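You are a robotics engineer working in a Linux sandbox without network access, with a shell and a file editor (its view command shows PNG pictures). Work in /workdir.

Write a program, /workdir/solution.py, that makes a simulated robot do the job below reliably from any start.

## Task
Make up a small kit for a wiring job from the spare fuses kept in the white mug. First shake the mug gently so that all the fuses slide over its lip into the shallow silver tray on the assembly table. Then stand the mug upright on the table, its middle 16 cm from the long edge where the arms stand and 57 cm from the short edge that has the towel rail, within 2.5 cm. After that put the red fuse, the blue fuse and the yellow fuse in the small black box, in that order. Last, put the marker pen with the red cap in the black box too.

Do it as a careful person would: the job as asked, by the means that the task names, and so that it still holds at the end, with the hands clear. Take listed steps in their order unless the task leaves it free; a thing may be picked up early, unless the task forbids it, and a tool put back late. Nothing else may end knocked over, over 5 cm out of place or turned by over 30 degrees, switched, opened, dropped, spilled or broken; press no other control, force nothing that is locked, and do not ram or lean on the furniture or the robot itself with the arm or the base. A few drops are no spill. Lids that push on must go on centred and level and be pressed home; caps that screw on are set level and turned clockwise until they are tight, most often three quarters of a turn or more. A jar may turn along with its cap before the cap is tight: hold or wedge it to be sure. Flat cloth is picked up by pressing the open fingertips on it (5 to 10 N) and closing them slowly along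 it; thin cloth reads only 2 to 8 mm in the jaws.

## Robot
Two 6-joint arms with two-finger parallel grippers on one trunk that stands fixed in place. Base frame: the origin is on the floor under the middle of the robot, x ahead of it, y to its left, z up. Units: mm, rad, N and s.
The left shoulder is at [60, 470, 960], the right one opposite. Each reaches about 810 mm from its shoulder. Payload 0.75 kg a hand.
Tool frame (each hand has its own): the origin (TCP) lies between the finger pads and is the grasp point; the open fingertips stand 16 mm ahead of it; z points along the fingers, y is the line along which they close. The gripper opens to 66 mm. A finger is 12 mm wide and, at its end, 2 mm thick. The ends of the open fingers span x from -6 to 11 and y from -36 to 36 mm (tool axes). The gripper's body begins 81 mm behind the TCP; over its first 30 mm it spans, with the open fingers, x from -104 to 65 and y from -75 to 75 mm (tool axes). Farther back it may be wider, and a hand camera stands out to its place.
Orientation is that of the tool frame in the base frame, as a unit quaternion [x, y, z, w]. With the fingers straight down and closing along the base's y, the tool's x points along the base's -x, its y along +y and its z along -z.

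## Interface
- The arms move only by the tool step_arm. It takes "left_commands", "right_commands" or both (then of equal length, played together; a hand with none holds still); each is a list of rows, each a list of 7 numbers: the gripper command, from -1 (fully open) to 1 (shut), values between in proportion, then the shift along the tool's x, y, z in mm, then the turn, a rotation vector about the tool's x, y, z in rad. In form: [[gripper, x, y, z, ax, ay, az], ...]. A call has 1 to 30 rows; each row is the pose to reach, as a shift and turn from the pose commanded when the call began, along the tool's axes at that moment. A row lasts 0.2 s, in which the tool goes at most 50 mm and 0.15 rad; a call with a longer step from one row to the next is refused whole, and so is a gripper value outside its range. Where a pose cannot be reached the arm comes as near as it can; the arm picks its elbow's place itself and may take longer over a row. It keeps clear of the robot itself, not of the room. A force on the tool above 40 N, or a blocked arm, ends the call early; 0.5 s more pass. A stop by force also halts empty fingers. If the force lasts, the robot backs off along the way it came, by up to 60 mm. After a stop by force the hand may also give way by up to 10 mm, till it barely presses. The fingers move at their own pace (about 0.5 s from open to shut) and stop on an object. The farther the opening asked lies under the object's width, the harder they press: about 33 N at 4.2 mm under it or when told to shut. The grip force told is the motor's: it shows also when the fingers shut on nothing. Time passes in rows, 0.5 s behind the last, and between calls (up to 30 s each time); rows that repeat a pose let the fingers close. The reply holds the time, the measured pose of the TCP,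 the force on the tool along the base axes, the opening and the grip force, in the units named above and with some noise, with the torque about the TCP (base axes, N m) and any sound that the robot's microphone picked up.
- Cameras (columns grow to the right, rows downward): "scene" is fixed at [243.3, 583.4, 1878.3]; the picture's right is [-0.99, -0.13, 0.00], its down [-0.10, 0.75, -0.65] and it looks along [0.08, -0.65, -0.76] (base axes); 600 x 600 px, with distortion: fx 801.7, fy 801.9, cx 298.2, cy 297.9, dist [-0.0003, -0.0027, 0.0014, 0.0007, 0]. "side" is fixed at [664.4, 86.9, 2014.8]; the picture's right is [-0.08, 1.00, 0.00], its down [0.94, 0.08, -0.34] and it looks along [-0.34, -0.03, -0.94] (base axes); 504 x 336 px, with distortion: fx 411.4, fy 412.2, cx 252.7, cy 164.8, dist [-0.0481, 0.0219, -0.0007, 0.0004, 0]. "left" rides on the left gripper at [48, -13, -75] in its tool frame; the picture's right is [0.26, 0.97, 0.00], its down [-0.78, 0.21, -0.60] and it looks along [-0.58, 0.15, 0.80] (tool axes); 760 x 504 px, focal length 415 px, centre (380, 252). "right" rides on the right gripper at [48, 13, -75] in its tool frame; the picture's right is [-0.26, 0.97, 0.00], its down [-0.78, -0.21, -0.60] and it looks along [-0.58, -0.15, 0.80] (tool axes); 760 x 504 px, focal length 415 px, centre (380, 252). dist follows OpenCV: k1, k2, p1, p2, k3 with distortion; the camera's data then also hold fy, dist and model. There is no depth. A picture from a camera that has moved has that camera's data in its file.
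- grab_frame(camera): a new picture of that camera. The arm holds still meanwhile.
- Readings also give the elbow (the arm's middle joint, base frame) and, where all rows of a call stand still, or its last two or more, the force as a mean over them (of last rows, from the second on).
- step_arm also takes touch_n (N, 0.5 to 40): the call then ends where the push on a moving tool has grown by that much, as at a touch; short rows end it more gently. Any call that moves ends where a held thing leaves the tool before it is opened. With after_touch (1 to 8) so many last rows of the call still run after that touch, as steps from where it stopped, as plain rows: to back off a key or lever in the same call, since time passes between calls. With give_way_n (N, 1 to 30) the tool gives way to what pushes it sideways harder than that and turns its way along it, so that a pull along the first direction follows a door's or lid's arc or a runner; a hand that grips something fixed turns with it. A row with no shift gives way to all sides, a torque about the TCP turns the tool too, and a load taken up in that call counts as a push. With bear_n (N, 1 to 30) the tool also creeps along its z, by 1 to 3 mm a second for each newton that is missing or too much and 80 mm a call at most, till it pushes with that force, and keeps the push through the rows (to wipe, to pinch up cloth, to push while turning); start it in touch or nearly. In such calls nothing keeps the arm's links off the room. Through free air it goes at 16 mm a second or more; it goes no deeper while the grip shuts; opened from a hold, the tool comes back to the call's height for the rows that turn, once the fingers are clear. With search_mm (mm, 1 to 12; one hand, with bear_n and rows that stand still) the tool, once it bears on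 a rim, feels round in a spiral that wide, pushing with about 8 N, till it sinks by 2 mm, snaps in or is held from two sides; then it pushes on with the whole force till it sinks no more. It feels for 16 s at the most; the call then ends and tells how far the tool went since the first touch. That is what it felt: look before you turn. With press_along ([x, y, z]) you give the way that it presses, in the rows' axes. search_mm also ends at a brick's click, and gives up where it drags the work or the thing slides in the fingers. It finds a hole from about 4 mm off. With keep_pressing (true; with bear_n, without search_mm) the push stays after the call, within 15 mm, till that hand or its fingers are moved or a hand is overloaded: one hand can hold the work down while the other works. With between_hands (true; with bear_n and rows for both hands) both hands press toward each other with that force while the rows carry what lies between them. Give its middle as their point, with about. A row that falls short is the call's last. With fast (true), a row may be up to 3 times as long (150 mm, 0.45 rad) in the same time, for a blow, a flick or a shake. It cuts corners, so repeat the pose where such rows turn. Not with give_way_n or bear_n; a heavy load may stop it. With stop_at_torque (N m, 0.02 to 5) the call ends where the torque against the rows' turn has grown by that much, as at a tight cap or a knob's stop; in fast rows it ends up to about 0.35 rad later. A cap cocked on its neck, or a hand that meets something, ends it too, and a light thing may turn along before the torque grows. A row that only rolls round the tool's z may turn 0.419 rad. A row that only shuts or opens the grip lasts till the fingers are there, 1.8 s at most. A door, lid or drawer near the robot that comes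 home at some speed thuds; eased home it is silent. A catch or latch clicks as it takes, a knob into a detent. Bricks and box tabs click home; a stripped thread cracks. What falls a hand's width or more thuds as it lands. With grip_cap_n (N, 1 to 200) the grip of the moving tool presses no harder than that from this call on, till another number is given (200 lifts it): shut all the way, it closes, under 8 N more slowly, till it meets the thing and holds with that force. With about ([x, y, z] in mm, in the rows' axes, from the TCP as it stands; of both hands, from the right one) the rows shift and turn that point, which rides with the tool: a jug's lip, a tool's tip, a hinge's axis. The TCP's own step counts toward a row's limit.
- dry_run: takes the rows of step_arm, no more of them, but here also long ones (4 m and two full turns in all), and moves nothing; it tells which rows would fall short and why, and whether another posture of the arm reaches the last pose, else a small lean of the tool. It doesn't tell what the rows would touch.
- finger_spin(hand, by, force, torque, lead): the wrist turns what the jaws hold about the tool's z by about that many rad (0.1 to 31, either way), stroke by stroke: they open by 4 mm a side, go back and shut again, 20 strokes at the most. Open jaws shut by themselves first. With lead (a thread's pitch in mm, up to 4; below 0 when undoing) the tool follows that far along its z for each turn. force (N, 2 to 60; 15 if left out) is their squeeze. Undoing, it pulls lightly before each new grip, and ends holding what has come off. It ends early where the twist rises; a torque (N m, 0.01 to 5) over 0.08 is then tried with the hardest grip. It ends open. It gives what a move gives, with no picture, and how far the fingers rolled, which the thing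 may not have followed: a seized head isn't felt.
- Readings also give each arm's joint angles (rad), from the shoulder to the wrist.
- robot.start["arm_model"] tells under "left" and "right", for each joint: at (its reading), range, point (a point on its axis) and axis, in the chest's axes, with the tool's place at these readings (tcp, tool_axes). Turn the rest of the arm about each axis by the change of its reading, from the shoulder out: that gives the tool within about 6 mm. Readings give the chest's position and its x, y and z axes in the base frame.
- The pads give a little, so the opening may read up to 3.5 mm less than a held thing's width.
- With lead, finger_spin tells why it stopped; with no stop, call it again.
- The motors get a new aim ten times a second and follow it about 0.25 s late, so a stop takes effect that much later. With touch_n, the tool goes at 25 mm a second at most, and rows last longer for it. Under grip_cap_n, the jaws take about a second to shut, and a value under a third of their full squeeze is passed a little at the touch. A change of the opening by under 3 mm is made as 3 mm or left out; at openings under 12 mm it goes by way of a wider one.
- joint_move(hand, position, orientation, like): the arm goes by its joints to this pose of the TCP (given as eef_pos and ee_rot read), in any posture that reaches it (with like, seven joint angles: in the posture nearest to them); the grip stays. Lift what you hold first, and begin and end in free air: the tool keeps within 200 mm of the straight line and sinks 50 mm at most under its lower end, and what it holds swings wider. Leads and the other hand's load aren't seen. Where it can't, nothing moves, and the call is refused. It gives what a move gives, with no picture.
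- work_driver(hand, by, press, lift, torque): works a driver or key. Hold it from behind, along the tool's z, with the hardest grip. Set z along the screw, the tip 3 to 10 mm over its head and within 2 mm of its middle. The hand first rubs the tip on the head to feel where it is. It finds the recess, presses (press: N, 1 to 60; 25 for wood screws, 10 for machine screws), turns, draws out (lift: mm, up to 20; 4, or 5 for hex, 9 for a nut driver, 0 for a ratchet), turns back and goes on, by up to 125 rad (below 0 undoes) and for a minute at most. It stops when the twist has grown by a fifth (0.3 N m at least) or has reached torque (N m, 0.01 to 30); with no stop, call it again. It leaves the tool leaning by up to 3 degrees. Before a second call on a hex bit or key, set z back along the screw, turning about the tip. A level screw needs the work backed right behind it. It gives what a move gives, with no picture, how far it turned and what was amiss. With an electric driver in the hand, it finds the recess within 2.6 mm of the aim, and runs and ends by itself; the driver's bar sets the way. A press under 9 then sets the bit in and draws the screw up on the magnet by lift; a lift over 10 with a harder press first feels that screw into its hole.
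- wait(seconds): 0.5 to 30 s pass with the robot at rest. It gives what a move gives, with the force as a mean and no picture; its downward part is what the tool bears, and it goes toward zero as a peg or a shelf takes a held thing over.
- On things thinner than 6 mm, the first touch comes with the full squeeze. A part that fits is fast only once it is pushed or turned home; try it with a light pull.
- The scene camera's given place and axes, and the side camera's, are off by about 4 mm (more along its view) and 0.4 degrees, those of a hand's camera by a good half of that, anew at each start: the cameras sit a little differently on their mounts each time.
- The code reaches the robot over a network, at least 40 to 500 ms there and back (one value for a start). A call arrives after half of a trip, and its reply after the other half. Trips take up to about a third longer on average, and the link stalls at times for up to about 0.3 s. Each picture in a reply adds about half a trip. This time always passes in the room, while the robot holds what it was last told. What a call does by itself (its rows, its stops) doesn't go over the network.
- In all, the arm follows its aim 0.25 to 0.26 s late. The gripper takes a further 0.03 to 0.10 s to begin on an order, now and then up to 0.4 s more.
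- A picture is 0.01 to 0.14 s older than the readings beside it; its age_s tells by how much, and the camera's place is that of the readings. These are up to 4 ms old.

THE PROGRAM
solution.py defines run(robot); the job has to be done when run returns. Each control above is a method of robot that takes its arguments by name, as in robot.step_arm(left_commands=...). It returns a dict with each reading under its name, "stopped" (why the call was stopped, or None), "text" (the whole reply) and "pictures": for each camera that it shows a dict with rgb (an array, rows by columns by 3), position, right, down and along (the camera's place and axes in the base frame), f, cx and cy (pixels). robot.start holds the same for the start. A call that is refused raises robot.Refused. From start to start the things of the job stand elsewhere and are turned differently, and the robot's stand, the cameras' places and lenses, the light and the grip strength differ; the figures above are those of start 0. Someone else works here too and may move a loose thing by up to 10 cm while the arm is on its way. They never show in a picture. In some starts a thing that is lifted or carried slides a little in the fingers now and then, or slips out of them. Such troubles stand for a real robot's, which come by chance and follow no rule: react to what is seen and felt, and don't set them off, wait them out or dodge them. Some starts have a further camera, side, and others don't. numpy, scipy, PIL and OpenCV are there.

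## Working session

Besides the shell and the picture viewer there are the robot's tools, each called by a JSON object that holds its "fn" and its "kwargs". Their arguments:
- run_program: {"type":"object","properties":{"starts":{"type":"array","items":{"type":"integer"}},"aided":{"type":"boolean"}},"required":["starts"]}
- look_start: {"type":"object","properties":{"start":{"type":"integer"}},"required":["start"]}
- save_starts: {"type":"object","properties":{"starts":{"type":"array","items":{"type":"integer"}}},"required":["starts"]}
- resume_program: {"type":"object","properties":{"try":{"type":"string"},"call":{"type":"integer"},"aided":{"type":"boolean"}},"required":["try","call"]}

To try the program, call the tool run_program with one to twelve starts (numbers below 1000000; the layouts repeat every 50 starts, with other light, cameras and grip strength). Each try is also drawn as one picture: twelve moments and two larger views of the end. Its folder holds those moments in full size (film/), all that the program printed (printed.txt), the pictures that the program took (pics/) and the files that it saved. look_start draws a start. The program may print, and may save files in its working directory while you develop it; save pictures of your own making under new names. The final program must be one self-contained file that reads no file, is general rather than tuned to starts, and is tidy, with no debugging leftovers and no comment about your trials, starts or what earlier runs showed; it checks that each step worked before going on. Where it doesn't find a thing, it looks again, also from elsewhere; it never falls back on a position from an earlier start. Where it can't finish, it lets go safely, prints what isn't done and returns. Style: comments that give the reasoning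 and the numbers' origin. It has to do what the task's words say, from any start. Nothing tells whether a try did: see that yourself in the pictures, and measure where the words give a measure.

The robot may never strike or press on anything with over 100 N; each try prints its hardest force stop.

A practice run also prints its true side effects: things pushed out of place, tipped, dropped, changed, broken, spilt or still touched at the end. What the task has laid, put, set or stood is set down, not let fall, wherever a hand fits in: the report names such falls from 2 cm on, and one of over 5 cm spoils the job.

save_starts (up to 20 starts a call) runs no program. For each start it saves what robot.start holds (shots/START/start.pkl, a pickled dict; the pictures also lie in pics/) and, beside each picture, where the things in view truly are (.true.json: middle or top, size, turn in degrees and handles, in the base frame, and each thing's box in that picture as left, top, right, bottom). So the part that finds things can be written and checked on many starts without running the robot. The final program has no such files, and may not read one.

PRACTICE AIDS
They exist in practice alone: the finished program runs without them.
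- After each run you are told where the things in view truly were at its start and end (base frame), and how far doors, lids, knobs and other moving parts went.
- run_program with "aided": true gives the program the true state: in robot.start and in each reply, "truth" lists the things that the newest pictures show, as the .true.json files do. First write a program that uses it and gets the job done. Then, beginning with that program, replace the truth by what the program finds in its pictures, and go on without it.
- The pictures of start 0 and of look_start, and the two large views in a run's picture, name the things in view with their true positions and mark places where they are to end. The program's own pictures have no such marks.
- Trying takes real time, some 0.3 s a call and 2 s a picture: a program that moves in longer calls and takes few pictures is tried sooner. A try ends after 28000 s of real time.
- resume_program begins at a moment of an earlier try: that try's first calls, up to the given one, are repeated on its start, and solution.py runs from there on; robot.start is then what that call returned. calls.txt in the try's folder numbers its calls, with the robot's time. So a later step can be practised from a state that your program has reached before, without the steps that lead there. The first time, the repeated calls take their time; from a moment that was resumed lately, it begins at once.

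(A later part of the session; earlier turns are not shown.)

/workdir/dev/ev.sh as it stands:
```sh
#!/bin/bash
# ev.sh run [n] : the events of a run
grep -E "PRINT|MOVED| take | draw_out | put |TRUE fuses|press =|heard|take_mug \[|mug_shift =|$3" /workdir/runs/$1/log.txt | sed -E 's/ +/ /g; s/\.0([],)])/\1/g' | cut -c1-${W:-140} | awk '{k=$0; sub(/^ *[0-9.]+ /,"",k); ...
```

```bash
cd /workdir; cat src/60_job.py
```

```text
# ----------------------------------------------------------------------------------- the job

FROM_LONG_EDGE, FROM_SHORT_EDGE = 160.0, 570.0
# True fits have a quality of about 0.8 and chance ones of 0.5. Less will do where a thing is expected.
FOUND, FAINT = 0.64, 0.57
# How far a hand's camera stands from a thing to find it, and how slanted it looks. The mug shows its
# handle best from aside; into the tray and the box one looks as steeply as the arm can.
SIGHTS = {"mug": (260, 43 * DEGREE), "tray": (260, 10 * DEGREE), "box": (260, 0), "pen": (250, 20 * DEGREE)}


class Job:
    """The right hand fills the box; the mug goes to the hand that can pour it more easily.

    Each step is written as one go that starts from whatever state it finds and returns True once it
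    has seen its result; `persist` repeats it after a setback.
    """

    def __init__(self, robot):
        self.robot = robot
        self.left, self.right = self.arms = Arm(robot, "left"), Arm(robot, "right")
        self.things = {}           # the latest fit of everything that has been seen
        self.setbacks = 0          # within the present step
        self.tried = []            # the ways in which that step has gone at a fuse
        self.mug_spot = None       # where the mug belongs, as the fixed camera sees it
        self.mug_goal = None       # the pose to set it down in, as the hand that holds it sees it
        self.stances = []          # those that it has gone through, to go back the same way

    def persist(self, step, goes=30):
        self.setbacks, self.tried, troubled = 0, [], False
        for _ in range(goes):
            try:
                if troubled:
                    self.recover()
                troubled = False
                if step():
                    return True
            except (Setback, self.robot.Refused) as trouble:
                print("Setback:", trouble)
                self.setbacks, troubled = self.setbacks + 1, True
        return False

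    def recover(self):
        """Takes stock of what each hand still holds, and gets it out from among things."""
        for arm in self.arms:
            arm.set_opening(arm.opening, arm.force)
            if arm.held and arm.width < 3:
                place, axes = arm.load_pose()
                self.things[arm.held] = Fit(np.r_[place[:2], self.things[arm.held].place[2]], heading_of(axes[:, 0]))
                arm.held = None
            if not arm.held and arm.opening == 0 and arm.width >= 3:
                arm.set_opening(arm.width + 10)
            stopped, arm.stopped = arm.stopped, False
            if stopped and arm.at[2] < 0.8:
                arm.fold()
            arm.withdraw()

    # Moving about

    def planner(self, arm, without=()):
        other = self.left if arm is self.right else self.right
        solids = hand_solids(other.place, other.axes)
        for name, fit in self.things.items():
            if name in PARTS and name not in (*without, arm.held, other.held):
                solids += solids_of(name, *pose_of(name, fit))
        return Planner(arm, solids, min(self.setbacks, 4))

    def travel(self, arm, place, axes):
        if length(place - arm.place) > 15 or length(rotvec(arm.axes.T @ axes)) > 0.1:
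            arm.follow(self.planner(arm).route(place, axes), 20 if arm.held else 35)

    def park(self, *arms):
        """In front of its shoulder and well over the table, a hand hides nothing from the fixed cameras."""
        for arm in arms:
            self.travel(arm, np.r_[300, arm.shoulder[1], TABLE + 240], tool_axes(0, np.pi / 2))

    def steer(self, arm, name, plan, stations):
        """Closes in on a planned pose at a thing, and returns that pose as corrected at each station."""
        place, axes = plan.place, rot(arm.tilt) @ plan.axes if name in LOOSE else plan.axes
        self.travel(arm, place + way_back(axes, plan.rise, stations[0] + 15), axes)
        if not arm.held:
            arm.set_opening(plan.opening)
        for station, doubt in zip(stations, (1, 0.4)):
            arm.way_out = place + way_back(axes, plan.rise, stations[0]), axes, plan.rise
            arm.line(place + way_back(axes, plan.rise, station), axes, 8)
            view, last = arm.look(), self.things[name]
            if arm.held == "pen":
                load = place + axes @ arm.grip[0], axes @ arm.grip[1]
                self.check_grip(arm, view)
                place, axes = arm.holding_at(*load)
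            fit = refine(self.masked(view, name, arm.tilt), name, last, 9 * doubt, 6 * DEGREE * doubt,
                         lift=1 + 4 * doubt, tilt=(5 if name in FUSES else 2.5) * DEGREE * doubt)
            moved = length(fit.place - last.place) > 5 + 25 * doubt
            if fit.seen < 0.2 and doubt < 1 and not moved:    # the fingers hide it by now
                break
            if moved or fit.quality < FAINT:
                raise Setback(f"the {name} isn't where it was")
            turn = rot(rotvec(pose_of(name, fit)[1] @ pose_of(name, last)[1].T) * UP)
            place, axes, self.things[name] = fit.place + turn @ (place - last.place), turn @ axes, fit
        return place, axes

    # Finding things

    def masked(self, view, name, tilt):
        """The view with all that may hide this thing covered. What is loose doesn't show the camera's
        tilt error, so the known `tilt` is taken out for it."""
        for arm in self.arms:
            if arm.held:
                view.cover(arm.place + arm.load_points() @ arm.axes.T)
        if name in LOOSE:
            view.level(tilt)
            for container in SIZES:
                hide_walls(view, container, self.things[container])
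        if name in FUSES:
            view.paint_over(FUSES[name], self.things[name].place)
        return view

    def view_from(self, arm, target, distance, slant):
        plan = self.planner(arm).viewpoint(target, distance, slant)
        self.travel(arm, plan.place, plan.axes)
        if not arm.held and arm.opening < OPEN:
            arm.set_opening(OPEN)
        return arm.look()

    def fixed_view(self, camera):
        return View(self.robot.grab_frame(camera=camera)["pictures"][camera])

    def fixed_views(self):
        self.park(*self.arms)
        return (self.fixed_view(camera) for camera in ("scene", "side") if camera in self.robot.start["pictures"])

    def sweep(self):
        """Views of the table's near strip from the hands, one after the other."""
        for arm, y in ((self.right, -350), (self.right, -150), (self.right, 50), (self.left, 250)):
            self.park(*(other for other in self.arms if other is not arm))
            yield self.view_from(arm, np.array([self.things["edge"].place[0] + 130, y, TABLE]), 380, 25 * DEGREE)

    def pick_out(self, view, name, around, spans, tilt=0 * UP):
        """Notes where a thing is within these spans in x and y, and tells whether it was there at all."""
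        headings = np.arange(0, 180 if name in SIZES else 360, 20 if name == "mug" else 10) * DEGREE
        tries = grid(*(np.arange(*span, 8) for span in spans), [TABLE + 9 * (name == "pen")], headings) + [*around[:2], 0, 0]
        pixels = self.masked(view, name, tilt).pixels(tries[:, :3])
        tries = tries[((pixels > 0) & (pixels < view.open.shape[::-1])).all(axis=1)]
        if len(tries):
            fit = search(view, name, tries[:, :3], tries[:, 3])
            expected = name in self.things and length(fit.place - self.things[name].place) < 25
            if fit.quality > (FAINT if expected else FOUND) and fit.seen > 0.3:
                self.things[name] = fit
                return True
        return False

    def survey(self, *names):
        """Finds things anywhere on the near half of the table."""
        for view in chain(self.fixed_views(), self.sweep()):
            names = [name for name in names if not self.pick_out(view, name, self.things["edge"].place, ((0, 400), (-640, 500)))]
            if not names:
                return
        raise Setback(f"can't find the {names[0]}")

    def locate(self, arm, name):
        """Finds a thing with a hand's camera, and returns a view that has it in the middle. Someone may
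        have moved it by 10 cm since it was last seen."""
        for _ in range(3):
            last = self.things[name]
            view = self.view_from(arm, last.place, *SIGHTS[name])
            if not self.pick_out(view, name, last.place, [(-128, 129)] * 2, arm.tilt):
                self.survey(name)
            elif length(self.things[name].place - last.place) < 40:
                arm.tilt = arm.tilt if name in LOOSE else self.things[name].tilt
                return view
        raise Setback(f"can't get a good look at the {name}")

    def fuses_in(self, container):
        """The names of the fuses that show in the tray or the box; their fits are noted."""
        view, names = self.locate(self.right, container), []
        view.level(self.right.tilt)
        hide_walls(view, container, self.things[container])
        for name in FUSES:
            fuse = find_fuse(view, name, room_in(container, self.things[container]))
            if fuse and fuse.quality > FOUND:
                self.things[name] = fuse
                names.append(name)
        return names

    def check_grip(self, arm, view):
        """Measures how the mug or the pen sits in the fingers: it droops, and it may slide."""
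        name, (place, axes) = arm.held, arm.load_pose()
        guess = fit_of(place, axes)
        if name == "mug":
            guess = guess._replace(place=arm.place + rot(-guess.tilt) @ (place - arm.place))
        fit = refine(view, name, guess, 5, 4 * DEGREE, 4, 12 * DEGREE)
        if fit.quality > 0.5 and (name == "mug" or length(np.cross(fit.place - place, axes[:, 0])) < 10):
            arm.take_on(name, *(pose_of(name, fit) if name == "pen" else apparent_pose(arm.place, fit)))

    def get_bearings(self):
        """Finds the table's two edges and the things on it."""
        self.things["edge"] = edge = max(map(find_long_edge, self.fixed_views()), key=lambda fit: fit.quality)
        self.survey("mug", "tray", "box", "pen")
        # No fixed camera shows the corner with the towel rail well; it lies somewhat left of the left
        # shoulder. It is found from above, and measured from so near that the hand's errors hardly count.
        place = edge.place + self.left.shoulder[1] * flat(edge.heading + np.pi / 2)
        self.travel(self.left, place + (-25, (90, 190, 10)[self.setbacks % 3], 240), tool_axes(5 * DEGREE, np.pi / 2))
        tries = grid(range(-40, 41, 5), range(-20, 441, 5), [0], np.arange(-6, 7, 2) * DEGREE) + [*place, edge.heading]
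        far = search(self.left.look(), "corner", tries[:, :3], tries[:, 3], tilt=1.5 * DEGREE)
        if far.quality < FOUND or abs((far.place - edge.place) @ flat(edge.heading)) > 30:    # as the rail's corner is
            raise Setback("can't find the table's corner")
        guess = Fit(np.r_[far.place[:2], TABLE], edge.heading)
        self.travel(self.left, guess.place + (0, -30, 70), tool_axes(45 * DEGREE, np.pi / 2))
        near = refine(self.left.look(), "corner", guess, turn=3 * DEGREE)
        corner, mug = near if near.quality > FOUND and length(near.place - guess.place) < 25 else far, self.things["mug"]
        out, along = flat(edge.heading), flat(edge.heading + np.pi / 2)
        off = ((FROM_LONG_EDGE - (mug.place - edge.place) @ out) * out
               + ((corner.place - mug.place) @ along - FROM_SHORT_EDGE) * along)
        # The cameras' errors alone come to as much as 15 mm, so less is no sign of the mug being off.
        self.mug_spot = mug.place + off * ramp(length(off), 15, 25)
        return True

    # The mug

    def mug_shift(self):
        """How far the mug has to move. Its handle doesn't show from afar when it is in front of the
        mug, so the heading that was last known stands."""
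        heading = self.things["mug"].heading
        self.survey("mug", "tray")
        mug = self.things["mug"] = self.things["mug"]._replace(heading=heading)
        # With its handle, the mug's middle lies 19 mm off its axis; this aim suits both. Part of the
        # 25 mm allowed may be spent on keeping clear of the tray.
        aim, offsets = self.mug_spot - 5 * flat(heading), grid(range(-12, 13, 3), range(-12, 13, 3), [0])
        cost = crowding(solids_of("tray", *pose_of("tray", self.things["tray"])), outline("mug"), aim + offsets, np.eye(3), room=12)
        return aim + offsets[np.argmin(cost + (length(offsets) / 8) ** 2)] - mug.place

    def mug_cost(self, arm, shift, to_pour):
        """How hard it would be for this arm to take the mug, to pour if asked, and to set it down."""
        mug, twin = self.things["mug"], copy(arm)
        planner = Planner(twin, self.planner(arm, ["mug"]).solids)
        plan = planner.handle(mug)
        twin.place, twin.axes, twin.width = plan.place, plan.axes, 10
        twin.take_on("mug", *pose_of("mug", mug))
        cost = plan.cost + planner.path_cost(twin.joints(plan.place + shift, plan.axes)[None, None], 0)[0] / 4
        return cost + (planner.pour(upright_stance(mug.place + shift, mug.heading), self.things["tray"])[1] if to_pour else 0)

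    def take_mug(self, shift, to_pour=False):
        """Lifts the mug by its handle and holds it over its place, `shift` away. Returns the arm."""
        arm, stood = min(self.arms, key=lambda arm: self.mug_cost(arm, shift, to_pour)), self.things["mug"].place
        self.locate(arm, "mug")
        plan = self.planner(arm, ["mug"]).handle(self.things["mug"])
        place, axes = self.steer(arm, "mug", plan, (80, 40))
        mug = self.things["mug"]
        if length(mug.place - stood) > 30:
            raise Setback("the mug has been moved")
        if arm.press(place, axes, -axes[:, 2]) > 10:
            raise Setback("a finger didn't get through the handle")
        arm.set_opening(0)
        if not 5 < arm.width < 18:    # the handle is 9 to 12 mm thick
            raise Setback("the fingers missed the handle")
        seen, leaning = apparent_pose(arm.place, mug)
        arm.take_on("mug", seen, leaning)
        self.mug_goal, self.stances = (seen + shift, leaning), [upright_stance(mug.place, mug.heading)]
        arm.way_out = None
        arm.line(arm.place + 60 * UP, axes, 6)
        self.check_grip(arm, arm.look())
        self.swing_mug(arm, upright_stance(mug.place + shift, mug.heading), 12)
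        del self.stances[0]
        return arm

    def swing_mug(self, arm, stance, pace, **options):
        stances = np.linspace(self.stances[-1], stance, 25)[1:]
        arm.follow(arm.joints(*arm.holding_at(*mug_poses(stances))), pace, **options)
        self.stances.append(stance)

    def set_mug_down(self, arm):
        """Swings the mug back by way of the stance that the shaking began from, and stands it up."""
        while len(self.stances) > 1:
            earlier = self.stances[:-1][:2]
            self.swing_mug(arm, earlier[-1], 12)
            self.stances = earlier
        self.check_grip(arm, arm.look())
        place, axes = arm.holding_at(*self.mug_goal)
        arm.line(place + 30 * UP, axes, 8)
        arm.way_out = place + 50 * UP, axes, 0
        if arm.press(place - 8 * UP, axes) > 27:
            self.mug_goal = self.mug_goal[0] + 8 * flat(heading_of(place - self.things["tray"].place)), self.mug_goal[1]
            raise Setback("something is in the mug's way")
        arm.set_opening(0, force=4, rows=6)    # a slack grip lets it settle on its foot
        self.things["mug"] = Fit(np.r_[arm.load_pose()[0][:2], TABLE], heading_of(self.mug_goal[1][:, 0]))
        arm.held, arm.way_out = None, (arm.place - 80 * axes[:, 2], axes, 0)
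        arm.set_opening(34)    # the inner finger is then halfway between the handle and the wall
        arm.withdraw()

    def tray_stays(self, arm, first):
        """Whether the tray's edges still show as in the first view, where the arm doesn't hide them."""
        view, first = self.fixed_view("scene"), copy(first)
        arm.hide_in(view)
        first.open = view.open
        (before, _), (now, _) = (one.quality(SHAPES["tray"], *pose_of("tray", self.things["tray"]), 1.5) for one in (first, view))
        return before - now < 0.22

    def pour(self):
        """Shakes the mug out over the tray, as long as that is seen to stay put, and sets it down."""
        for arm in self.arms:
            if arm.held:
                self.set_mug_down(arm)
        if "shaken" in self.tried:
            self.park(self.left)
            # A fuse that still doesn't show after a second shaking isn't in the mug either.
            if len(self.fuses_in("tray")) == len(FUSES) or self.tried.count("shaken") > 1:
                return True
        shift, first = self.mug_shift(), self.fixed_view("scene")
        arm = self.take_mug(shift, to_pour=True)
        stances, _ = self.planner(arm).pour(self.stances[-1], self.things["tray"])
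        self.swing_mug(arm, stances[0], 12)
        for stance in stances[1:]:
            if self.tried.count("alarm") < 3 and not self.tray_stays(arm, first):    # three in a row are false
                self.tried.append("alarm")
                raise Setback("the tray seems to have been moved")
            self.swing_mug(arm, stance, 4, wobble=6 * flat(stance[2]))
        self.tried.append("shaken")
        return False

    def stand_mug(self):
        """Checks that the mug stands at its place, and stands it there if not."""
        for arm in self.arms:
            if arm.held:
                self.set_mug_down(arm)
        shift = self.mug_shift()
        if length(shift) > 12:
            self.take_mug(shift)
        return length(shift) <= 12

    # The box

    def take(self, arm, name, plan):
        """Lifts a fuse or the pen."""
        planned = pose_of(name, self.things[name])[1]
        place, axes = self.steer(arm, name, plan, (70, 30))
        if length(rotvec(pose_of(name, self.things[name])[1] @ planned.T)) > 15 * DEGREE:    # it lies otherwise than it seemed
            arm.withdraw()
            plan = self.planner(arm).grasp(name, self.things[name])
            if plan.cost > 15:
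                raise Setback(f"the {name} lies badly")
            place, axes = self.steer(arm, name, plan, (70, 30))
        if arm.press(place - 2 * UP, axes) > 9:
            raise Setback(f"a finger landed beside the {name} on something else")
        arm.set_opening(0, force=25 if name == "pen" else 15, rows=6)
        if not 5 < arm.width < plan.opening - 2:    # a wall reads less
            raise Setback(f"the fingers missed the {name}")
        arm.take_on(name, *pose_of(name, self.things[name]))
        arm.withdraw()
        if arm.width < 3:
            raise Setback(f"the {name} slipped out")

    def put(self, arm, container):
        """Lays what the hand holds on the floor of the tray or the box."""
        name = arm.held
        if self.setbacks and self.tried[-1:] == ["put"]:
            self.locate(arm, container)
        self.tried.append("put")
        fit = self.things[container]
        plan = self.planner(arm).drop(container, fit, self.right.shoulder if container == "tray" else fit.place)
        rim = SIZES[container][2] - FLOOR
        place, axes = self.steer(arm, container, plan, (rim + 40, rim + 14))
        # The pen may come to rest on a fuse that stands on edge, and a fuse on two flat ones.
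        if arm.press(place - 4 * UP, axes) > (32 if name == "pen" else 22):
            raise Setback(f"the {name} didn't get down into the {container}")
        self.things[name], arm.held = fit_of(*arm.load_pose()), None
        self.tried.append("let go")
        arm.set_opening(plan.opening)
        arm.withdraw()

    def draw_out(self, arm, name, plan, shift):
        """Draws a fuse away from the walls under the shut fingertips."""
        place, axes = self.steer(arm, name, plan._replace(opening=44), (70, 35))    # shut, they would hide it
        arm.set_opening(0)
        height = np.ptp(outline(name) @ self.things[name].axes[2])
        short, free = arm.press(place - FUSE_BODY[2] * UP, axes), arm.trail()
        if short > height + 9:
            raise Setback(f"the fingertips didn't get down to the {name}")
        if short > 3:    # on the tray's floor they would drag the tray along
            arm.line(arm.place - 7 * UP, axes, 4)    # that presses with some 7 N
        arm.line(arm.place + shift, axes, 4)
        arm.line(arm.place + 2 * UP, axes, 4, trail=free)
        arm.way_out = arm.place + way_back(axes, RISE, 70), axes, RISE
        arm.withdraw()

    def fetch_fuse(self, name):
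        """Takes this fuse; or, if it lies badly, does what makes it easiest to take next time."""
        lying = self.fuses_in("tray")
        if name not in lying:
            top = max(lying, key=lambda other: self.things[other].place[2], default=None)
            if top and self.things[top].place[2] > self.things["tray"].place[2] + FLOOR + FUSE_BODY[2]:
                name = top    # it may lie under that one
            else:
                self.find_lost(name)
        fit, ways = self.things[name], []
        for arm, detour in ((self.right, 0), (self.left, 6)):
            self.park(self.left)
            planner = self.planner(arm)
            plan = planner.grasp(name, fit)
            covered = [other for other in lying if 3 < (self.things[other].place - fit.place)[2]
                       and length((self.things[other].place - fit.place)[:2]) < 25]
            ways.append((plan.cost + detour + 10 * len(covered), "take", arm, name, plan))
            if name not in lying or (ways[0][0] < 6 and not self.tried):
                continue
            for other in set(lying) - {name}:
                if length(self.things[other].place - fit.place) < 60:
                    plan, after = planner.grasp(other, self.things[other]), self.planner(self.right, [other]).grasp(name, fit)
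                    ways.append((plan.cost + after.cost + detour + 4, "take", arm, other, plan))
            shift = 30 * flat(heading_of(self.things["tray"].place - fit.place))
            plan = self.planner(arm, [name]).fingertip(fit, shift)
            ways.append((plan.cost + detour + 9, "draw", arm, name, plan, shift))
        _, action, arm, *details = way = min(ways, key=lambda way: way[0] + 4 * self.tried.count(way[1:4]))
        self.tried.append(way[1:4])
        if arm is self.left:
            self.park(self.right)
        (self.take if action == "take" else self.draw_out)(arm, *details)

    def find_lost(self, name):
        """Looks for a fuse on the table: first where it was last known, then all along."""
        edge, last = self.things["edge"], self.things.get(name, self.things["tray"])
        strip = Solid(edge.place + 145 * flat(edge.heading) + 50 * UP, (145, 1000, 50), axes=edge.axes)
        for view in chain([self.view_from(self.right, last.place, 300, 20 * DEGREE)], self.sweep()):
            for other in ("pen", "box"):
                place, axes = pose_of(other, self.things[other])
                view.cover(place + outline(other) @ axes.T, 12)
            fit = find_fuse(view, name, strip)
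            if fit and fit.quality > FOUND:
                self.things[name] = fit
                return
        raise Setback(f"can't find the {name}")

    def box_up(self, name):
        """Puts a fuse or the pen in the box, or checks that it is there."""
        for arm in self.arms:
            if arm.held:
                self.put(arm, "box" if arm is self.right and arm.held == name else "tray")
                return False
        self.park(self.left)
        boxed = self.fuses_in("box")
        if name in FUSES:
            if name in boxed and (self.tried or self.setbacks):
                return True
            self.fetch_fuse(name)
            return False
        self.locate(self.right, name)
        box, (place, axes) = self.things["box"], pose_of(name, self.things[name])
        ends = place + np.outer((-1, 1), axes[:, 0]) * PEN_SIZE[0] / 2
        if gap(room_in("box", box), ends).max() < 6 and ends[:, 2].max() < box.place[2] + BOX_SIZE[2] + 2:    # on the rim: 9 more
            return True
        self.take(self.right, name, self.planner(self.right).grasp(name, self.things[name]))
        return False

    def clear_away(self):
        """Sets down whatever is still held, and takes both hands back."""
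        self.recover()
        for arm in self.arms:
            if arm.held == "mug":
                self.set_mug_down(arm)
            elif arm.held:
                arm.press(np.r_[arm.place[:2], TABLE], arm.axes)
                arm.held, arm.way_out = None, (arm.place + 80 * UP, arm.axes, 0)
                arm.set_opening(arm.width + 10)
                arm.withdraw()
        self.park(*self.arms)
        return True


def run(robot):
    job = Job(robot)
    steps = [("find the table's edges and the things", job.get_bearings),
             ("shake the fuses into the tray", job.pour),
             ("stand the mug at its place", job.stand_mug),
             *[(f"put the {name} in the box", partial(job.box_up, name)) for name in LOOSE],
             ("check that the mug still stands at its place", job.stand_mug)]
    while steps and job.persist(steps[0][1]):
        steps.pop(0)
    job.persist(job.clear_away, goes=3)
    print("Not done: " + "; ".join(what for what, _ in steps) if steps else "All done.")
```

```bash
cd /workdir; cat src/00_head.py src/40_arm.py src/50_plans.py
```

```text
"""Makes up a fuse kit: pours the fuses from the mug into the tray, stands the mug at its place,
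and puts the red, the blue and the yellow fuse and then the marker pen into the black box.

Things are found by matching their outlines in the pictures: roughly with the fixed cameras, and
exactly with the camera of the hand that is about to touch them. A hand's readings are some
millimetres and degrees off, but its camera is off with it, so every last approach is steered by
that camera. Poses and paths are chosen against a simple model of the hand and of the things.

Units are mm, rad and N, in the base frame. A pose is a pair of a place and a matrix whose columns
are the axes. The sizes of the things and of the fingers were measured in calibrated pictures.
"""
from collections import namedtuple
from copy import copy
from functools import partial
from itertools import chain

import cv2
import numpy as np
from scipy.spatial.transform import Rotation


# ---------------------------------------------------------------------------------- the arms

UPPER_ARM, FOREARM, HAND = 305.9, 300.0, 200.0    # shoulder to elbow to wrist to TCP, from arm_model
OPEN = 66.0


class Setback(Exception):
    """A step went wrong in a way that another go may mend."""


def strain(joints):
    """Cost of postures. The hard limits lie a little inside the joints' ranges, clear of the straight
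    wrist, and clear of the straight elbow, where friction reads as a large force."""
    _, shoulder, elbow, roll, wrist, spin = np.moveaxis(joints, -1, 0)
    cost = 0
    for angle, easy, hard in ((elbow, 0.9, 0.5), (elbow, 2.2, 2.6), (shoulder, -0.4, -0.8), (shoulder, 1.15, 1.3),
                              (abs(roll), 1.6, 2.7), (wrist, 0.6, 0.3), (wrist, 2.0, 2.16), (abs(spin), 2.2, 2.95)):
        share = np.maximum((angle - easy) / (hard - easy), 0)
        cost = cost + 3 * np.minimum(share, 1) ** 2 + 100 * (share > 1) * share
    return cost


def lead(joints, sense):
    """How far each joint's aim has to be ahead of it to drive it in this sense, as measured by moving
    the joints to and fro. The shoulder's friction and its sag both grow with the wrist's reach."""
    reach = UPPER_ARM * np.sin(joints[1]) + FOREARM * np.sin(joints[1] + joints[2])
    return (sense * [2, 0.038 * reach, 7, 3, 3, 2] - [0, 0.08 * reach, 0, 0, 0, 0]) / 1000


class Arm:
    """One arm with its gripper and camera."""

    def __init__(self, robot, side):
        self.robot, self.side = robot, side
        self.shoulder = np.add(robot.start["chest position"], [60, 470 if side == "left" else -470, 0])
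        self.read(robot.start)
        self.aim, self.opening, self.force = self.at, OPEN, 200
        self.way_out = None                  # what `withdraw` needs while the fingers are among things
        self.stopped = False                 # whether the last move ended early
        self.sense = np.zeros(6)             # in which each joint was last driven
        self.held, self.grip = None, None    # the name of what is held and its pose in the tool frame
        picture = robot.start["pictures"][side]
        self.eye = self.axes.T @ (picture["position"] - self.place)
        self.eye_axes = np.array([picture["right"], picture["down"], picture["along"]]) @ self.axes
        self.housing = self.eye + grid((-8, 0, 8), (-8, 8), (-1, -9, -17)) @ self.eye_axes    # of the camera
        self.mount_errors = []
        self.tilt = 0 * UP                   # by which the hand's readings last made standing things lean

    def read(self, reply):
        self.place = np.array(reply[self.side + "_eef_pos"], float)
        self.axes = Rotation.from_quat(reply[self.side + "_ee_rot"]).as_matrix()
        self.width, self.elbow = reply[self.side + "_width"], np.array(reply[self.side + "_elbow"], float)
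        self.at = self.joints(self.place, self.axes)

    def joints(self, places, axes):
        """Waist, shoulder, elbow, forearm roll, wrist pitch and tool roll for poses, elbow up."""
        wrist = places - HAND * axes[..., 2] - self.shoulder
        cosine = (length(wrist) ** 2 - UPPER_ARM ** 2 - FOREARM ** 2) / (2 * UPPER_ARM * FOREARM)
        waist, elbow = heading_of(wrist), np.arccos(np.clip(cosine, -1, 1))
        shoulder = (np.arctan2(length(wrist[..., :2]), wrist[..., 2])
                    - np.arctan2(FOREARM * np.sin(elbow), UPPER_ARM + FOREARM * np.cos(elbow)))
        rest = np.swapaxes(tool_axes(waist, shoulder + elbow - np.pi / 2), -1, -2) @ axes
        return np.stack([waist, shoulder, elbow, heading_of(rest[..., 2]), np.arccos(np.clip(rest[..., 2, 2], -1, 1)),
                         np.arctan2(rest[..., 2, 1], -rest[..., 2, 0])], axis=-1)

    def poses(self, joints):
        waist, shoulder, elbow, roll, wrist, spin = np.moveaxis(joints, -1, 0)
        upper, fore = (tool_axes(waist, angle - np.pi / 2) for angle in (shoulder, shoulder + elbow))
        axes = fore @ tool_axes(roll, wrist - np.pi / 2) @ rot(np.multiply.outer(spin, UP))
        return self.shoulder + UPPER_ARM * upper[..., 2] + FOREARM * fore[..., 2] + HAND * axes[..., 2], axes

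    def load_points(self):
        return self.grip[0] + outline(self.held) @ self.grip[1].T if self.held else np.zeros((0, 3))

    def points(self, opening, spare=0):
        """The hand with its camera and what it holds (tool frame)."""
        return np.vstack([hand_points(opening, spare), self.housing, self.load_points()])

    def hide_in(self, view):
        """Covers the forearm, the hand and what it holds in another camera's view."""
        hand, link = self.points(self.width), 28 * grid((-1, 1), (-1, 1), (-1, 1))
        for part in (hand[hand[:, 2] > -60], hand[hand[:, 2] < -50]):
            view.cover(self.place + part @ self.axes.T, 8)
        view.cover(np.vstack([self.elbow + link, self.place - HAND * self.axes[:, 2] + link]), 8)

    def load_pose(self):
        return self.place + self.axes @ self.grip[0], self.axes @ self.grip[1]

    def take_on(self, name, place, axes):
        """Notes that the thing at this pose now moves with the hand."""
        self.held, self.grip = name, ((place - self.place) @ self.axes, self.axes.T @ axes)

    def holding_at(self, places, axes):
        """Tool poses that bring the held thing to these poses."""
        axes = axes @ self.grip[1].T
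        return places - turned(axes, self.grip[0]), axes

    def send(self, aims, wobble=0 * UP, **options):
        """Plays these joint aims as rows, every other one shifted by `wobble` either way."""
        for first in range(0, len(aims), 30):
            part = aims[first:first + 30]
            (origin, frame), (places, axes) = self.poses(self.aim), self.poses(part)
            places[:-1] += np.outer((-1) ** np.arange(len(part) - 1), wobble)
            rows = np.c_[np.full(len(part), 1 - 2 * self.opening / OPEN), (places - origin) @ frame, rotvec(frame.T @ axes)]
            reply = self.robot.step_arm(**{self.side + "_commands": rows.tolist()}, **options)
            self.read(reply)
            self.aim = part[-1]
            # A stop leaves the aim where the arm is; so does a row that falls short, without a word.
            sagged, _ = self.poses(self.aim - lead(self.at, np.zeros(6)))
            if reply["stopped"] or length(self.place - sagged) > 50:
                self.aim, self.sense, self.stopped = self.at, np.zeros(6), True
                raise Setback(f"the {self.side} arm was stopped: {reply['stopped'] or 'out of reach'}")

    def trail(self):
        """The soft joints trail their aims; this is the part of it that `lead` doesn't explain."""
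        return self.aim - self.at - lead(self.at, self.sense)

    def follow(self, path, pace, trail=None, **options):
        """Runs through joint angles at `pace` mm a row; slower where the elbow is nearly straight.
        The aims allow for the present trail, unless another is given."""
        aims, wanted, trail = [self.aim], self.at, self.trail() if trail is None else trail
        for joints in path:
            moves = abs(joints - wanted) > 0.002    # about 1 mm at the tool
            wanted, self.sense = np.where(moves, joints, wanted), np.where(moves, np.sign(joints - wanted), self.sense)
            aims.append(wanted + lead(wanted, self.sense) + trail)
        places, axes = self.poses(np.array(aims))
        shifts, turns = length(np.diff(places, axis=0)), length(rotvec(np.swapaxes(axes[:-1], 1, 2) @ axes[1:]))
        stretches = abs(np.diff(1 / np.maximum(np.array(aims)[:, 2], 0.2)))
        rows = np.r_[0, np.cumsum(np.max([shifts / pace, turns / min(pace / 120, 0.13), stretches / 0.09], axis=0) + 1e-6)]
        steps = np.linspace(0, rows[-1], int(rows[-1]) + 2)[1:]
        self.send(np.array([[np.interp(step, rows, column) for column in np.transpose(aims)]
                            for step in [*steps, steps[-1]]]), **options)

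    def line(self, place, axes, pace=12.0, **options):
        """Goes straight to a pose, as far as that can be reached."""
        turn = rotvec(self.axes.T @ axes)
        shares = np.linspace(0, 1, int(max(length(place - self.place) / 3, length(turn) / 0.03)) + 2)[1:, None]
        path = self.joints(self.place + shares * (place - self.place), self.axes @ rot(shares * turn))
        if path[:, 2].min() < min(0.3, self.at[2] - 0.05):
            raise Setback(f"the {self.side} arm can't reach that far")
        self.follow(path, pace, **options)

    def press(self, place, axes, back=UP):
        """Advances to a pose from the direction `back` until something is in the way, eases off
        there, and returns how far short it stayed.

        The force reading is mostly friction, so a touch is told by the tool staying behind. The arm
        gives by 1 to 2 N a mm, and stages of 7 mm keep a touch light.
        """
        distance, free = (self.place - place) @ back, self.trail()
        for left in np.linspace(distance, 0, int(abs(distance) / 7) + 2)[1:]:
            self.line(place + left * back, axes, 4)
            behind = (self.place - place) @ back - left
            if behind > 3.5 and not self.nudge(-back):
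                break
            if behind < 1.5:
                free = self.trail()
        short = (self.place - place) @ back
        if behind > 1.5:
            self.line(self.place + 1.5 * back, self.axes, 4, trail=free)
        return short

    def nudge(self, way):
        """Moves the aim on twice by 2.5 mm, and tells whether the tool followed."""
        start = self.place
        for _ in range(2):
            self.line(self.place + 2.5 * way, self.axes, 4)
            if (self.place - start) @ way > 1.2:
                return True
        return False

    def withdraw(self):
        """Goes back out the way it came in, the first part of it straight up."""
        if self.way_out:
            (place, axes, rise), self.way_out = self.way_out, None
            if min(rise, place[2] - self.place[2]) > 10:
                self.line(self.place + min(rise, place[2] - self.place[2]) * UP, self.axes, 6)
            self.line(place, axes, 8)

    def fold(self):
        """Bends a nearly straight arm. Friction reads as the largest force where shoulder and elbow
        turn against each other, so they take turns: up by the one, then in by the other."""
        self.way_out, upright = None, self.axes
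        for turns in ((-0.2, -0.005), (0.005, 0.25)):
            place, axes = self.poses(self.at + [0, *turns, 0, 0, 0])
            self.follow([self.joints(place + HAND * (upright - axes)[:, 2], upright)], 8)

    def set_opening(self, opening, force=200, rows=4):
        self.opening, self.force = min(opening, OPEN), force
        self.send(np.tile(self.aim, (rows, 1)), grip_cap_n=force)

    def look(self):
        """A new view from the hand's camera. The open fingers in it show how the camera is mounted."""
        picture = self.robot.grab_frame(camera=self.side)["pictures"][self.side]
        if self.width > 40 and not self.held and len(self.mount_errors) < 4:
            self.mount_errors.append(mount_error(picture, self.place, self.axes, self.width))
        error = max(self.mount_errors, key=lambda found: found[1], default=[0 * UP])[0]
        return View({**picture, "position": picture["position"] - self.axes @ error}, (self.place, self.axes, self.width))


# ---------------------------------------------------------------------------------- planning

# A pose of the tool, and how it is reached: along the tool's own axis, which keeps the goal in the
# camera's view, and straight down for the last `rise` mm.
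Plan = namedtuple("Plan", "cost place axes opening rise")
RISE = 20.0

# Ways to hold loose things: the line to close along, the middle of the hold, its width and its cost.
HOLDS = {**dict.fromkeys(FUSES, [((1, 0, 0), (0, 0, 0), 29, 0), ((0, 1, 0), (0, BLADE / 2, 0), 32, 0.7),
                                 ((0, 0, 1), (0, 0, 0), 16, 0)]),    # 8 mm thick, and it may lean
         "pen": [((0, 1, 0), (0, 0, 0), 18, 0)]}
PAD = np.array([3.2, 0.0, 12.0])              # the middle of the last 8 mm of the pads (tool frame)


def way_back(axes, rise, distance):
    """The shift from a planned pose to where the tool is this far before it."""
    up = np.interp(distance, (0, rise, 5 * rise), (0, rise, 0))
    return up * UP - (distance - up) * axes[..., 2]


class Planner:
    """Chooses poses and paths for an arm among these solids. After a setback, `variety` adds random
    costs, so that the next go differs from the last."""

    def __init__(self, arm, solids, variety=0.0):
        self.arm, self.solids, self.variety = arm, solids, variety

    def cheapest(self, places, axes, cost, opening, rise=RISE, stops=(0, 8, 20, 45, 80), room=0.0):
        """The best of these poses, counting the worst that is met at the stops on the way to them.
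        A hand that leans on its back brings its housing down, by more if it is truly tilted."""
        points, stops = self.arm.points(opening, spare=22), [places + way_back(axes, rise, stop) for stop in stops]
        cost = cost + self.variety * RANDOM.random(len(places))
        cost = cost + np.max([strain(self.arm.joints(stop, axes)) for stop in stops], axis=0)
        best = Plan(np.inf, *[None] * 4)
        for few in np.array_split(np.argsort(cost), len(cost) // 300 + 1):
            if cost[few[0]] >= best.cost:
                break
            total = cost[few] + np.max([crowding(self.solids, points, stop[few], axes[few], room) for stop in stops], axis=0)
            i = few[total.argmin()]
            best = min(best, Plan(total.min(), places[i], axes[i], opening, rise), key=lambda plan: plan.cost)
        return best

    def path_cost(self, joints, room):
        """The cost of each path in [path, step, joint]."""
        steps = joints.reshape(-1, 6)
        cost = strain(steps) + crowding(self.solids, self.arm.points(self.arm.width), *self.arm.poses(steps), room)
        cost = cost.reshape(joints.shape[:2])
        return cost.max(axis=1) + 3 * cost.mean(axis=1)

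    def route(self, place, axes):
        """A path in joint angles to a pose, lifted from the shoulder as far as things are in the way."""
        share, rises = np.linspace(0, 1, 25)[:, None], np.array([0, 0.07, 0.15, 0.25, 0.4])
        path = self.arm.at + share ** 2 * (3 - 2 * share) * (self.arm.joints(place, axes) - self.arm.at)
        paths = path + np.multiply.outer(rises, np.sin(np.pi * share) * [0, -1, 0, 0, 0, 0])
        return paths[np.argmin(self.path_cost(paths, 15) + 4 * rises), 1:]

    def viewpoint(self, target, distance, slant):
        """A pose that shows the target over the fingertips, seen at about `slant` from the vertical."""
        ray = np.array([0, -0.2, 0.98]) @ self.arm.eye_axes
        turn, pitch, spin = grid(range(-90, 91, 15), range(30, 121, 6), range(-90, 91, 30)).T * DEGREE
        axes = tool_axes(heading_of(target - self.arm.shoulder) + turn, pitch) @ rot(np.outer(spin, UP))
        eyes = target - distance * axes @ ray
        cost = ((np.arccos(-(axes @ ray)[:, 2]) - slant) / 0.25) ** 2 + turn ** 2 + spin ** 2
        return self.cheapest(eyes - axes @ self.arm.eye, axes, cost, OPEN, stops=[0], room=25)

    def grasp(self, name, fit):
        """Fingertips astride a fuse or the pen, as deep as its underside. A leaning tool reaches
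        farther; tight jaws, a skew or a hold off the middle get past walls and neighbours."""
        (centre, frame), plans = pose_of(name, fit), []
        bottom = (centre + outline(name) @ frame.T)[:, 2].min()
        for line_of_hold, middle, width, price in HOLDS[name]:
            closing, middle = frame @ line_of_hold, centre + frame @ middle
            slope = np.arcsin(closing[2])
            if abs(slope) > 50 * DEGREE:
                continue
            flip, skew, lean, slide, follow = grid((-90, 90), range(-42, 43, 7), range(-60, 61, 10), (-5, 0, 5),
                                                   (0, 1) if abs(slope) > 0.1 else [0]).T
            heading = heading_of(closing) + (flip + skew) * DEGREE
            axes = (rot(np.outer(follow * slope, flat(heading_of(closing) - np.pi / 2)))
                    @ tool_axes(heading, (90 - lean) * DEGREE))
            places = middle + slide[:, None] * flat(heading) - axes @ PAD
            tips = (axes[:, 2] @ finger_corners(width, [0]).reshape(-1, 3).T).min(axis=1)
            places[:, 2] = max(bottom, middle[2] - abs(closing[2]) * width / 2 - 8) - tips
            cost = price + (skew / 12) ** 2 + (lean / 35) ** 2 + (slide / 7) ** 2 + ((1 - follow) * slope / 0.25) ** 2
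            plans += [self.cheapest(places, axes, cost + tight, width + 2 * clearance) for clearance, tight in ((12, 0.5), (8, 0), (4, 1))]
        return min(plans, key=lambda plan: plan.cost)

    def fingertip(self, fit, shift):
        """Shut fingertips on top of a fuse, once it lies flat, where they can draw it along by `shift`."""
        turn, lean, x, y = grid(range(-90, 91, 15), range(0, 61, 5), (-7, 0, 7), (-5, 0, 5)).T
        axes = tool_axes(heading_of(fit.place - self.arm.shoulder) + turn * DEGREE, (90 - lean) * DEGREE)
        tips = fit.place + np.c_[x, y, 0 * x] @ fit.axes.T
        tips[:, 2] = fit.place[2] + (outline("red fuse") @ fit.axes[2]).min() + FUSE_BODY[2]
        places = tips - axes @ (7, 0, 16)
        cost = (lean / 35) ** 2 + (x / 10) ** 2 + (y / 7) ** 2 + 15 * ramp(lean, 38, 48)    # from 45 degrees they slide off
        cost += crowding(self.solids, self.arm.points(0), places + shift, axes) + strain(self.arm.joints(places + shift + RISE * UP, axes))
        return self.cheapest(places, axes, cost, 0, room=3)

    def drop(self, name, fit, toward):
        """A pose that lays what is held on the floor of the tray or the box, rather near `toward`."""
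        arm, floor = self.arm, fit.place + FLOOR * UP
        if arm.held == "pen":    # longer than the box: 42 degrees leave it 5 mm to each wall
            turn, dip = grid((-138, -42, 42, 138), range(-12, 13, 4)).T
            places, axes = arm.holding_at(floor, rot(np.outer(fit.heading + turn * DEGREE, UP)) @ rot(np.outer(dip * DEGREE, [0, 1, 0])))
            cost, floor = (dip / 5) ** 2, floor + 12 * UP    # just clear of the fuses that lie flat
        else:
            x, y, turn, lean = grid(range(-36, 37, 9), range(-36, 37, 9), range(-105, 106, 15), range(0, 61, 15)).T
            axes = tool_axes(heading_of(floor - arm.shoulder) + turn * DEGREE, (90 - lean) * DEGREE)
            spots = floor + np.c_[x, y, 0 * x] @ rot(fit.heading * UP).T
            places = spots - axes @ arm.grip[0]
            cost = 8 * (1 - (axes @ arm.grip[1])[:, 2, 2] ** 2) + length(spots - toward) / 40
            cost += 100 * (gap(room_in(name, fit), spots + 50 * UP) > -20)
        lowest = np.vstack([arm.load_points(), finger_corners(arm.width, [0]).reshape(-1, 3)])
        places[:, 2] = floor[2] - (axes[:, 2] @ lowest.T).min(axis=1)
        cost += 0.2 * length(arm.joints(places, axes) - arm.at)
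        return self.cheapest(places, axes, cost, arm.width + 8, 200, room=0 if arm.held == "pen" else 7)

    def handle(self, mug):
        """One finger through the mug's handle and one outside it, so that the lip stays free and a
        mug that slides still hangs on a finger."""
        side, pitch = grid((-90, 90), (24, 30, 38, 46)).T * DEGREE
        axes = tool_axes(mug.heading + side, pitch)
        places = mug.place + 72 * flat(mug.heading) + 56 * UP - 2 * axes[..., 2]
        return self.cheapest(places, axes, (pitch / DEGREE - 30) ** 2 / 100, 28, rise=0)

    def pour(self, stance, tray):
        """The stances from which to shake the mug over the tray, coming from `stance`.

        The lip hangs 35 mm short of the tray's middle, since the fuses slide on by about as much,
        and goes to and fro along the tray, so that they don't land in a heap.
        """
        way, spin = grid(stance[2] / DEGREE + np.arange(-120, 121, 10), range(-30, 31, 10)).T * DEGREE
        lips = tray.place - 35 * flat(way)
        stances = np.stack([np.c_[(lips + (-1) ** i * 14 * flat(tray.heading))[:, :2], way, spin, np.full(len(way), tilt)]
                            for i, tilt in enumerate(SHAKE_TILTS)], axis=1)
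        path = np.concatenate([np.linspace(stance, stances[:, 0], 10, axis=1), stances[:, 1:]], axis=1)
        joints = self.arm.joints(*self.arm.holding_at(*mug_poses(path.reshape(-1, 5)))).reshape(len(way), -1, 6)
        cost = (self.path_cost(joints, 0) + 20 * (abs(np.diff(joints, axis=1)).max(axis=(1, 2)) > 0.8)
                + (spin / 0.4) ** 2 + 2 * np.sin(way - tray.heading) ** 2
                + 9 * ramp(joints[..., 2].min(axis=1), 1.2, 0.6) ** 2)    # the load adds to the friction
        return stances[cost.argmin()], cost.min()


# The mug's wall is level at 90 degrees, and by 130 even a fuse that doesn't hop slides down it.
SHAKE_TILTS = np.array([84, 98, 106, 114, 122, 130]) * DEGREE


def mug_poses(stances):
    """Poses of the mug for stances, which are rows of: x and y of the lip's lowest point, the heading
    to pour along, the handle's turn from the top, and the tilt. The mug stays just over the tray's rim."""
    x, y, way, spin, tilt = np.transpose(stances)
    axes = tool_axes(way, tilt - np.pi / 2)
    height = TABLE + TRAY_SIZE[2] + 15 + MUG_HEIGHT * np.maximum(np.cos(tilt), 0) + 15 * ramp(tilt, 1.6, 1.2)
    return np.c_[x, y, height] - axes @ (MUG_RADIUS, 0, MUG_HEIGHT), axes @ rot(np.outer(np.pi + spin, UP))


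def upright_stance(place, heading):
    return np.r_[(place - MUG_RADIUS * flat(heading))[:2], wrap(heading - np.pi), 0, 0]
```

```bash
cd /workdir; dev/ev.sh 026_start24 40; echo; dev/ev.sh 026_start40 50
```

```text
 0.0 get_bearings 
 3.5 .1 l 14 [ 300.8 471.4 1155.1] F [12. -1. 11.] w 66.0 0.0 J [-33 159 191] 
 3.5 .2 PIC scene
 3.5 .3 PIC side
 3.5 survey mug tray box pen
 3.5 .4 PIC scene
 3.5 #1 search mug [385.7 178.2 920. ] h 179 tilt [0. 0.] q 0.82 seen 0.88 ERR [ 4.7 -1.8 0.5] yaw -1.0 ttilt 0 1.3s
 3.5 #2 search tray [417.1 -84.6 920. ] h 94 tilt [0. 0.] q 0.88 seen 0.74 ERR [4.1 0.4 0. ] yaw 0.1 ttilt 0 0.7s
 3.5 #3 search box [ 338. -269.6 920. ] h 128 tilt [0. 0.] q 0.79 seen 0.87 ERR [6. 3.4 0.5] yaw 0.9 ttilt 0 0.7s
 3.5 #4 search pen [275. 52.2 929. ] h 284 tilt [0. 0.] q 0.92 seen 1.00 ERR [9. 0.2 0. ] yaw -0.4 ttilt 0 1.0s
 11.8 .5 l 5 [ 204.4 564.3 1155.7] F [ 9. 4. 10.] w 66.0 0.1 J [-55 175 195] 
 11.8 .6 PIC left
 11.8 #5 search corner [222. 743.5 921.9] h 0 tilt [ 0.5 -1.7] q 0.82 seen 0.83 ERR [ 2. -6.5 1.9] yaw 0.3 ttilt 0 0.5s
 15.7 .7 l 8 [229.1 711.7 992.3] F [2. 1. 8.] w 66.0 0.0 J [-18 200 132] 
 15.7 .8 PIC left
 15.7 #6 refine corner [223.6 751.1 920. ] h 1 tilt [ 1. -0.5] q 0.84 seen 0.61 ERR [3.6 1.1 0. ] yaw 1.3 ttilt 0 0.4s
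 15.7 get_bearings = True 
 15.7 pour 
 15.7 mug_shift 
 15.7 survey mug tray
 20.2 .9 l 11 [ 297.2 475.4 1162.5] F [ 0. 2. -9.] w 66.0 0.0 J [-35 158 190] 
 20.2 .10 PIC scene
 20.2 #7 search mug [385.8 178.3 920. ] h 179 tilt [0. 0.] q 0.81 seen 0.88 ERR [ 4.8 -1.7 0.5] yaw -0.8 ttilt 0 1.6s
 20.2 #8 search tray [417.3 -84.3 920. ] h 94 tilt [0. 0.] q 0.87 seen 0.74 ERR [4.3 0.7 0. ] yaw 0.1 ttilt 0 1.0s
 20.2 mug_shift = [ 4.9 -0.2 0. ] 
 20.2 .11 PIC scene
 20.2 take_mug [ 4.9 -0.2 0. ]
 20.2 handle = Plan(0.0 at [313.8 181.4 977. ] h -91 p 30 open 28) 
 20.2 pour = [] 5.9 
 20.2 mug_cost = 5.9 
 20.2 handle = Plan(0.2 at [313.8 177.9 977. ] h 89 p 30 open 28) 
 20.2 pour = [] 9.0 
 20.2 mug_cost = 9.4 
 20.2 locate left mug
 20.2 viewpoint = Plan(0.0 at [ 296.9 237. 1054.6] h -42 p 72 open 66) 
 27.8 .12 l 10 [ 291. 231. 1060.1] F [ 3. -2. 8.] w 66.0 0.0 J [-30 192 119] 
 27.8 .13 PIC left
 27.8 #9 search mug [378.2 179.6 921.2] h 183 tilt [-3.3 -0.6] q 0.77 seen 0.90 ERR [-2.8 -0.4 1.7] yaw 3.4 ttilt 0 1.5s
 27.8 handle = Plan(0.0 at [306.2 177. 978.2] h -87 p 30 open 28) 
 27.8 steer left mug Plan(0.0 at [306.2 177. 978.2] h -87 p 30 open 28) 80 40

 0.0 get_bearings 
 2.6 .1 l 10 [ 301.2 471.4 1155.7] F [12. -1. 10.] w 66.0 0.1 J [-33 159 190] 
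 2.6 .2 PIC scene
 2.6 .3 PIC side
 2.6 survey mug tray box pen
 2.6 .4 PIC scene
 2.6 #1 search mug [431. 232.5 920. ] h 183 tilt [0. 0.] q 0.68 seen 0.90 ERR [0. 2.5 0.5] yaw 2.5 ttilt 0 1.9s
 2.6 #2 search tray [476.8 64.4 920. ] h 86 tilt [0. 0.] q 0.80 seen 0.80 ERR [2.8 4.4 0. ] yaw -1.0 ttilt 0 1.1s
 2.6 #3 search box [ 417.7 -171.9 920. ] h 68 tilt [0. 0.] q 0.76 seen 0.87 ERR [3.7 7.1 0.5] yaw -0.6 ttilt 0 0.8s
 2.6 #4 search pen [310.5 79.9 929. ] h 235 tilt [0. 0.] q 0.89 seen 1.00 ERR [4.5 2.9 0. ] yaw -1.7 ttilt 0 1.3s
 10.8 .5 l 4 [ 250.4 561.3 1157.6] F [11. 2. 9.] w 66.0 0.2 J [-43 166 192] 
 10.8 .6 PIC left
 10.8 #5 search corner [279.5 774.7 919.2] h -0 tilt [-0.5 0.5] q 0.78 seen 0.79 ERR [ 9.5 -25.3 -0.8] yaw -0.4 ttilt 0 0.5s
 14.3 .7 l 9 [283.3 742.2 990.5] F [ 0. -2. 5.] w 66.0 0.0 J [ 0 180 133] 
 14.3 .8 PIC left
 14.3 #6 refine corner [277.4 784.1 922.3] h 2 tilt [ 1.4 -0.1] q 0.84 seen 0.62 ERR [ 7.4 -15.9 2.3] yaw 1.8 ttilt 0 0.4s
 14.3 get_bearings = True 
 14.3 pour 
 14.3 mug_shift 
 14.3 survey mug tray
 18.1 .9 l 11 [ 300.2 473.2 1160.3] F [ 3. 1. -7.] w 66.0 0.0 J [-34 158 190] 
 18.1 .10 PIC scene
 18.1 #7 search mug [430.8 232.8 920. ] h 299 tilt [0. 0.] q 0.68 seen 0.90 ERR [-0.2 2.8 0.5] yaw 118.7 ttilt 0 1.6s
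 18.1 #8 search tray [476.1 63.5 920. ] h 86 tilt [0. 0.] q 0.78 seen 0.80 ERR [2.1 3.5 0. ] yaw -1.0 ttilt 0 0.7s
 18.1 mug_shift = [ 6.5 -5.7 0. ] 
 18.1 .11 PIC scene
 18.1 take_mug [ 6.5 -5.7 0. ]
 18.1 handle = Plan(0.0 at [358.8 231.4 977. ] h -87 p 30 open 28) 
 18.1 pour = [] 4.2 
 18.1 mug_cost = 4.2 
 18.1 handle = Plan(348.7 at [358.9 228.3 977.4] h -267 p 46 open 28) 
 18.1 pour = [] 595.3 
 18.1 mug_cost = 1330.8 
 18.1 locate left mug
 18.1 viewpoint = Plan(0.0 at [ 333.5 276.6 1054.2] h -33 p 72 open 66) 
 24.3 .12 l 8 [ 330.6 274.7 1060.4] F [0. 1. 7.] w 66.0 0.2 J [-29 191 120] 
 24.3 .13 PIC left
 24.3 #9 search mug [426.8 232.9 918.1] h 179 tilt [-1.4 1.6] q 0.74 seen 0.90 ERR [-4.2 2.9 -1.4] yaw -1.2 ttilt 0 1.1s
 24.3 handle = Plan(0.0 at [354.8 236.1 975.1] h -91 p 30 open 28) 
 24.3 steer left mug Plan(0.0 at [354.8 236.1 975.1] h -91 p 30 open 28) 80 40
 29.3 .14 l 13 [ 357.2 318. 1023. ] F [ 0. -1. 5.] w 66.0 0.0 J [ -8 214 140] 
 30.9 .15 l 4 [ 356.8 318. 1022.5] F [ 1. -2. 4.] w 27.9 0.0 J [ -8 214 140] 
 32.0 .16 l 3 [ 356. 305.6 1016.5] F [1. 3. 5.] w 27.9 0.0 J [ -7 215 136] 
 32.0 .17 PIC left
 32.0 #10 refine mug [439.4 232.1 937.3] h 176 tilt [-2.5 1.6] q 0.87 seen 0.41 ERR [ 8.4 2.1 17.8] yaw -4.1 ttilt 0 0.6s
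 34.8 .18 l 6 [ 370.4 273.1 1014.8] F [-12. 2. -1.] w 27.9 0.0 J [ 0 207 132] 
 34.8 .19 PIC left
 34.8 #11 refine mug [439.1 231.5 936.6] h 176 tilt [-2.5 1.4] q 0.85 seen 0.37 ERR [ 8.1 1.5 17.1] yaw -4.0 ttilt 0 0.9s
 34.8 steer = [367.4 238.3 993.6] [] 
 37.4 .20 l 4 [ 369.3 267.6 1010.1] F [1. 2. 6.] w 27.9 0.0 J [ 1 208 130] 
```

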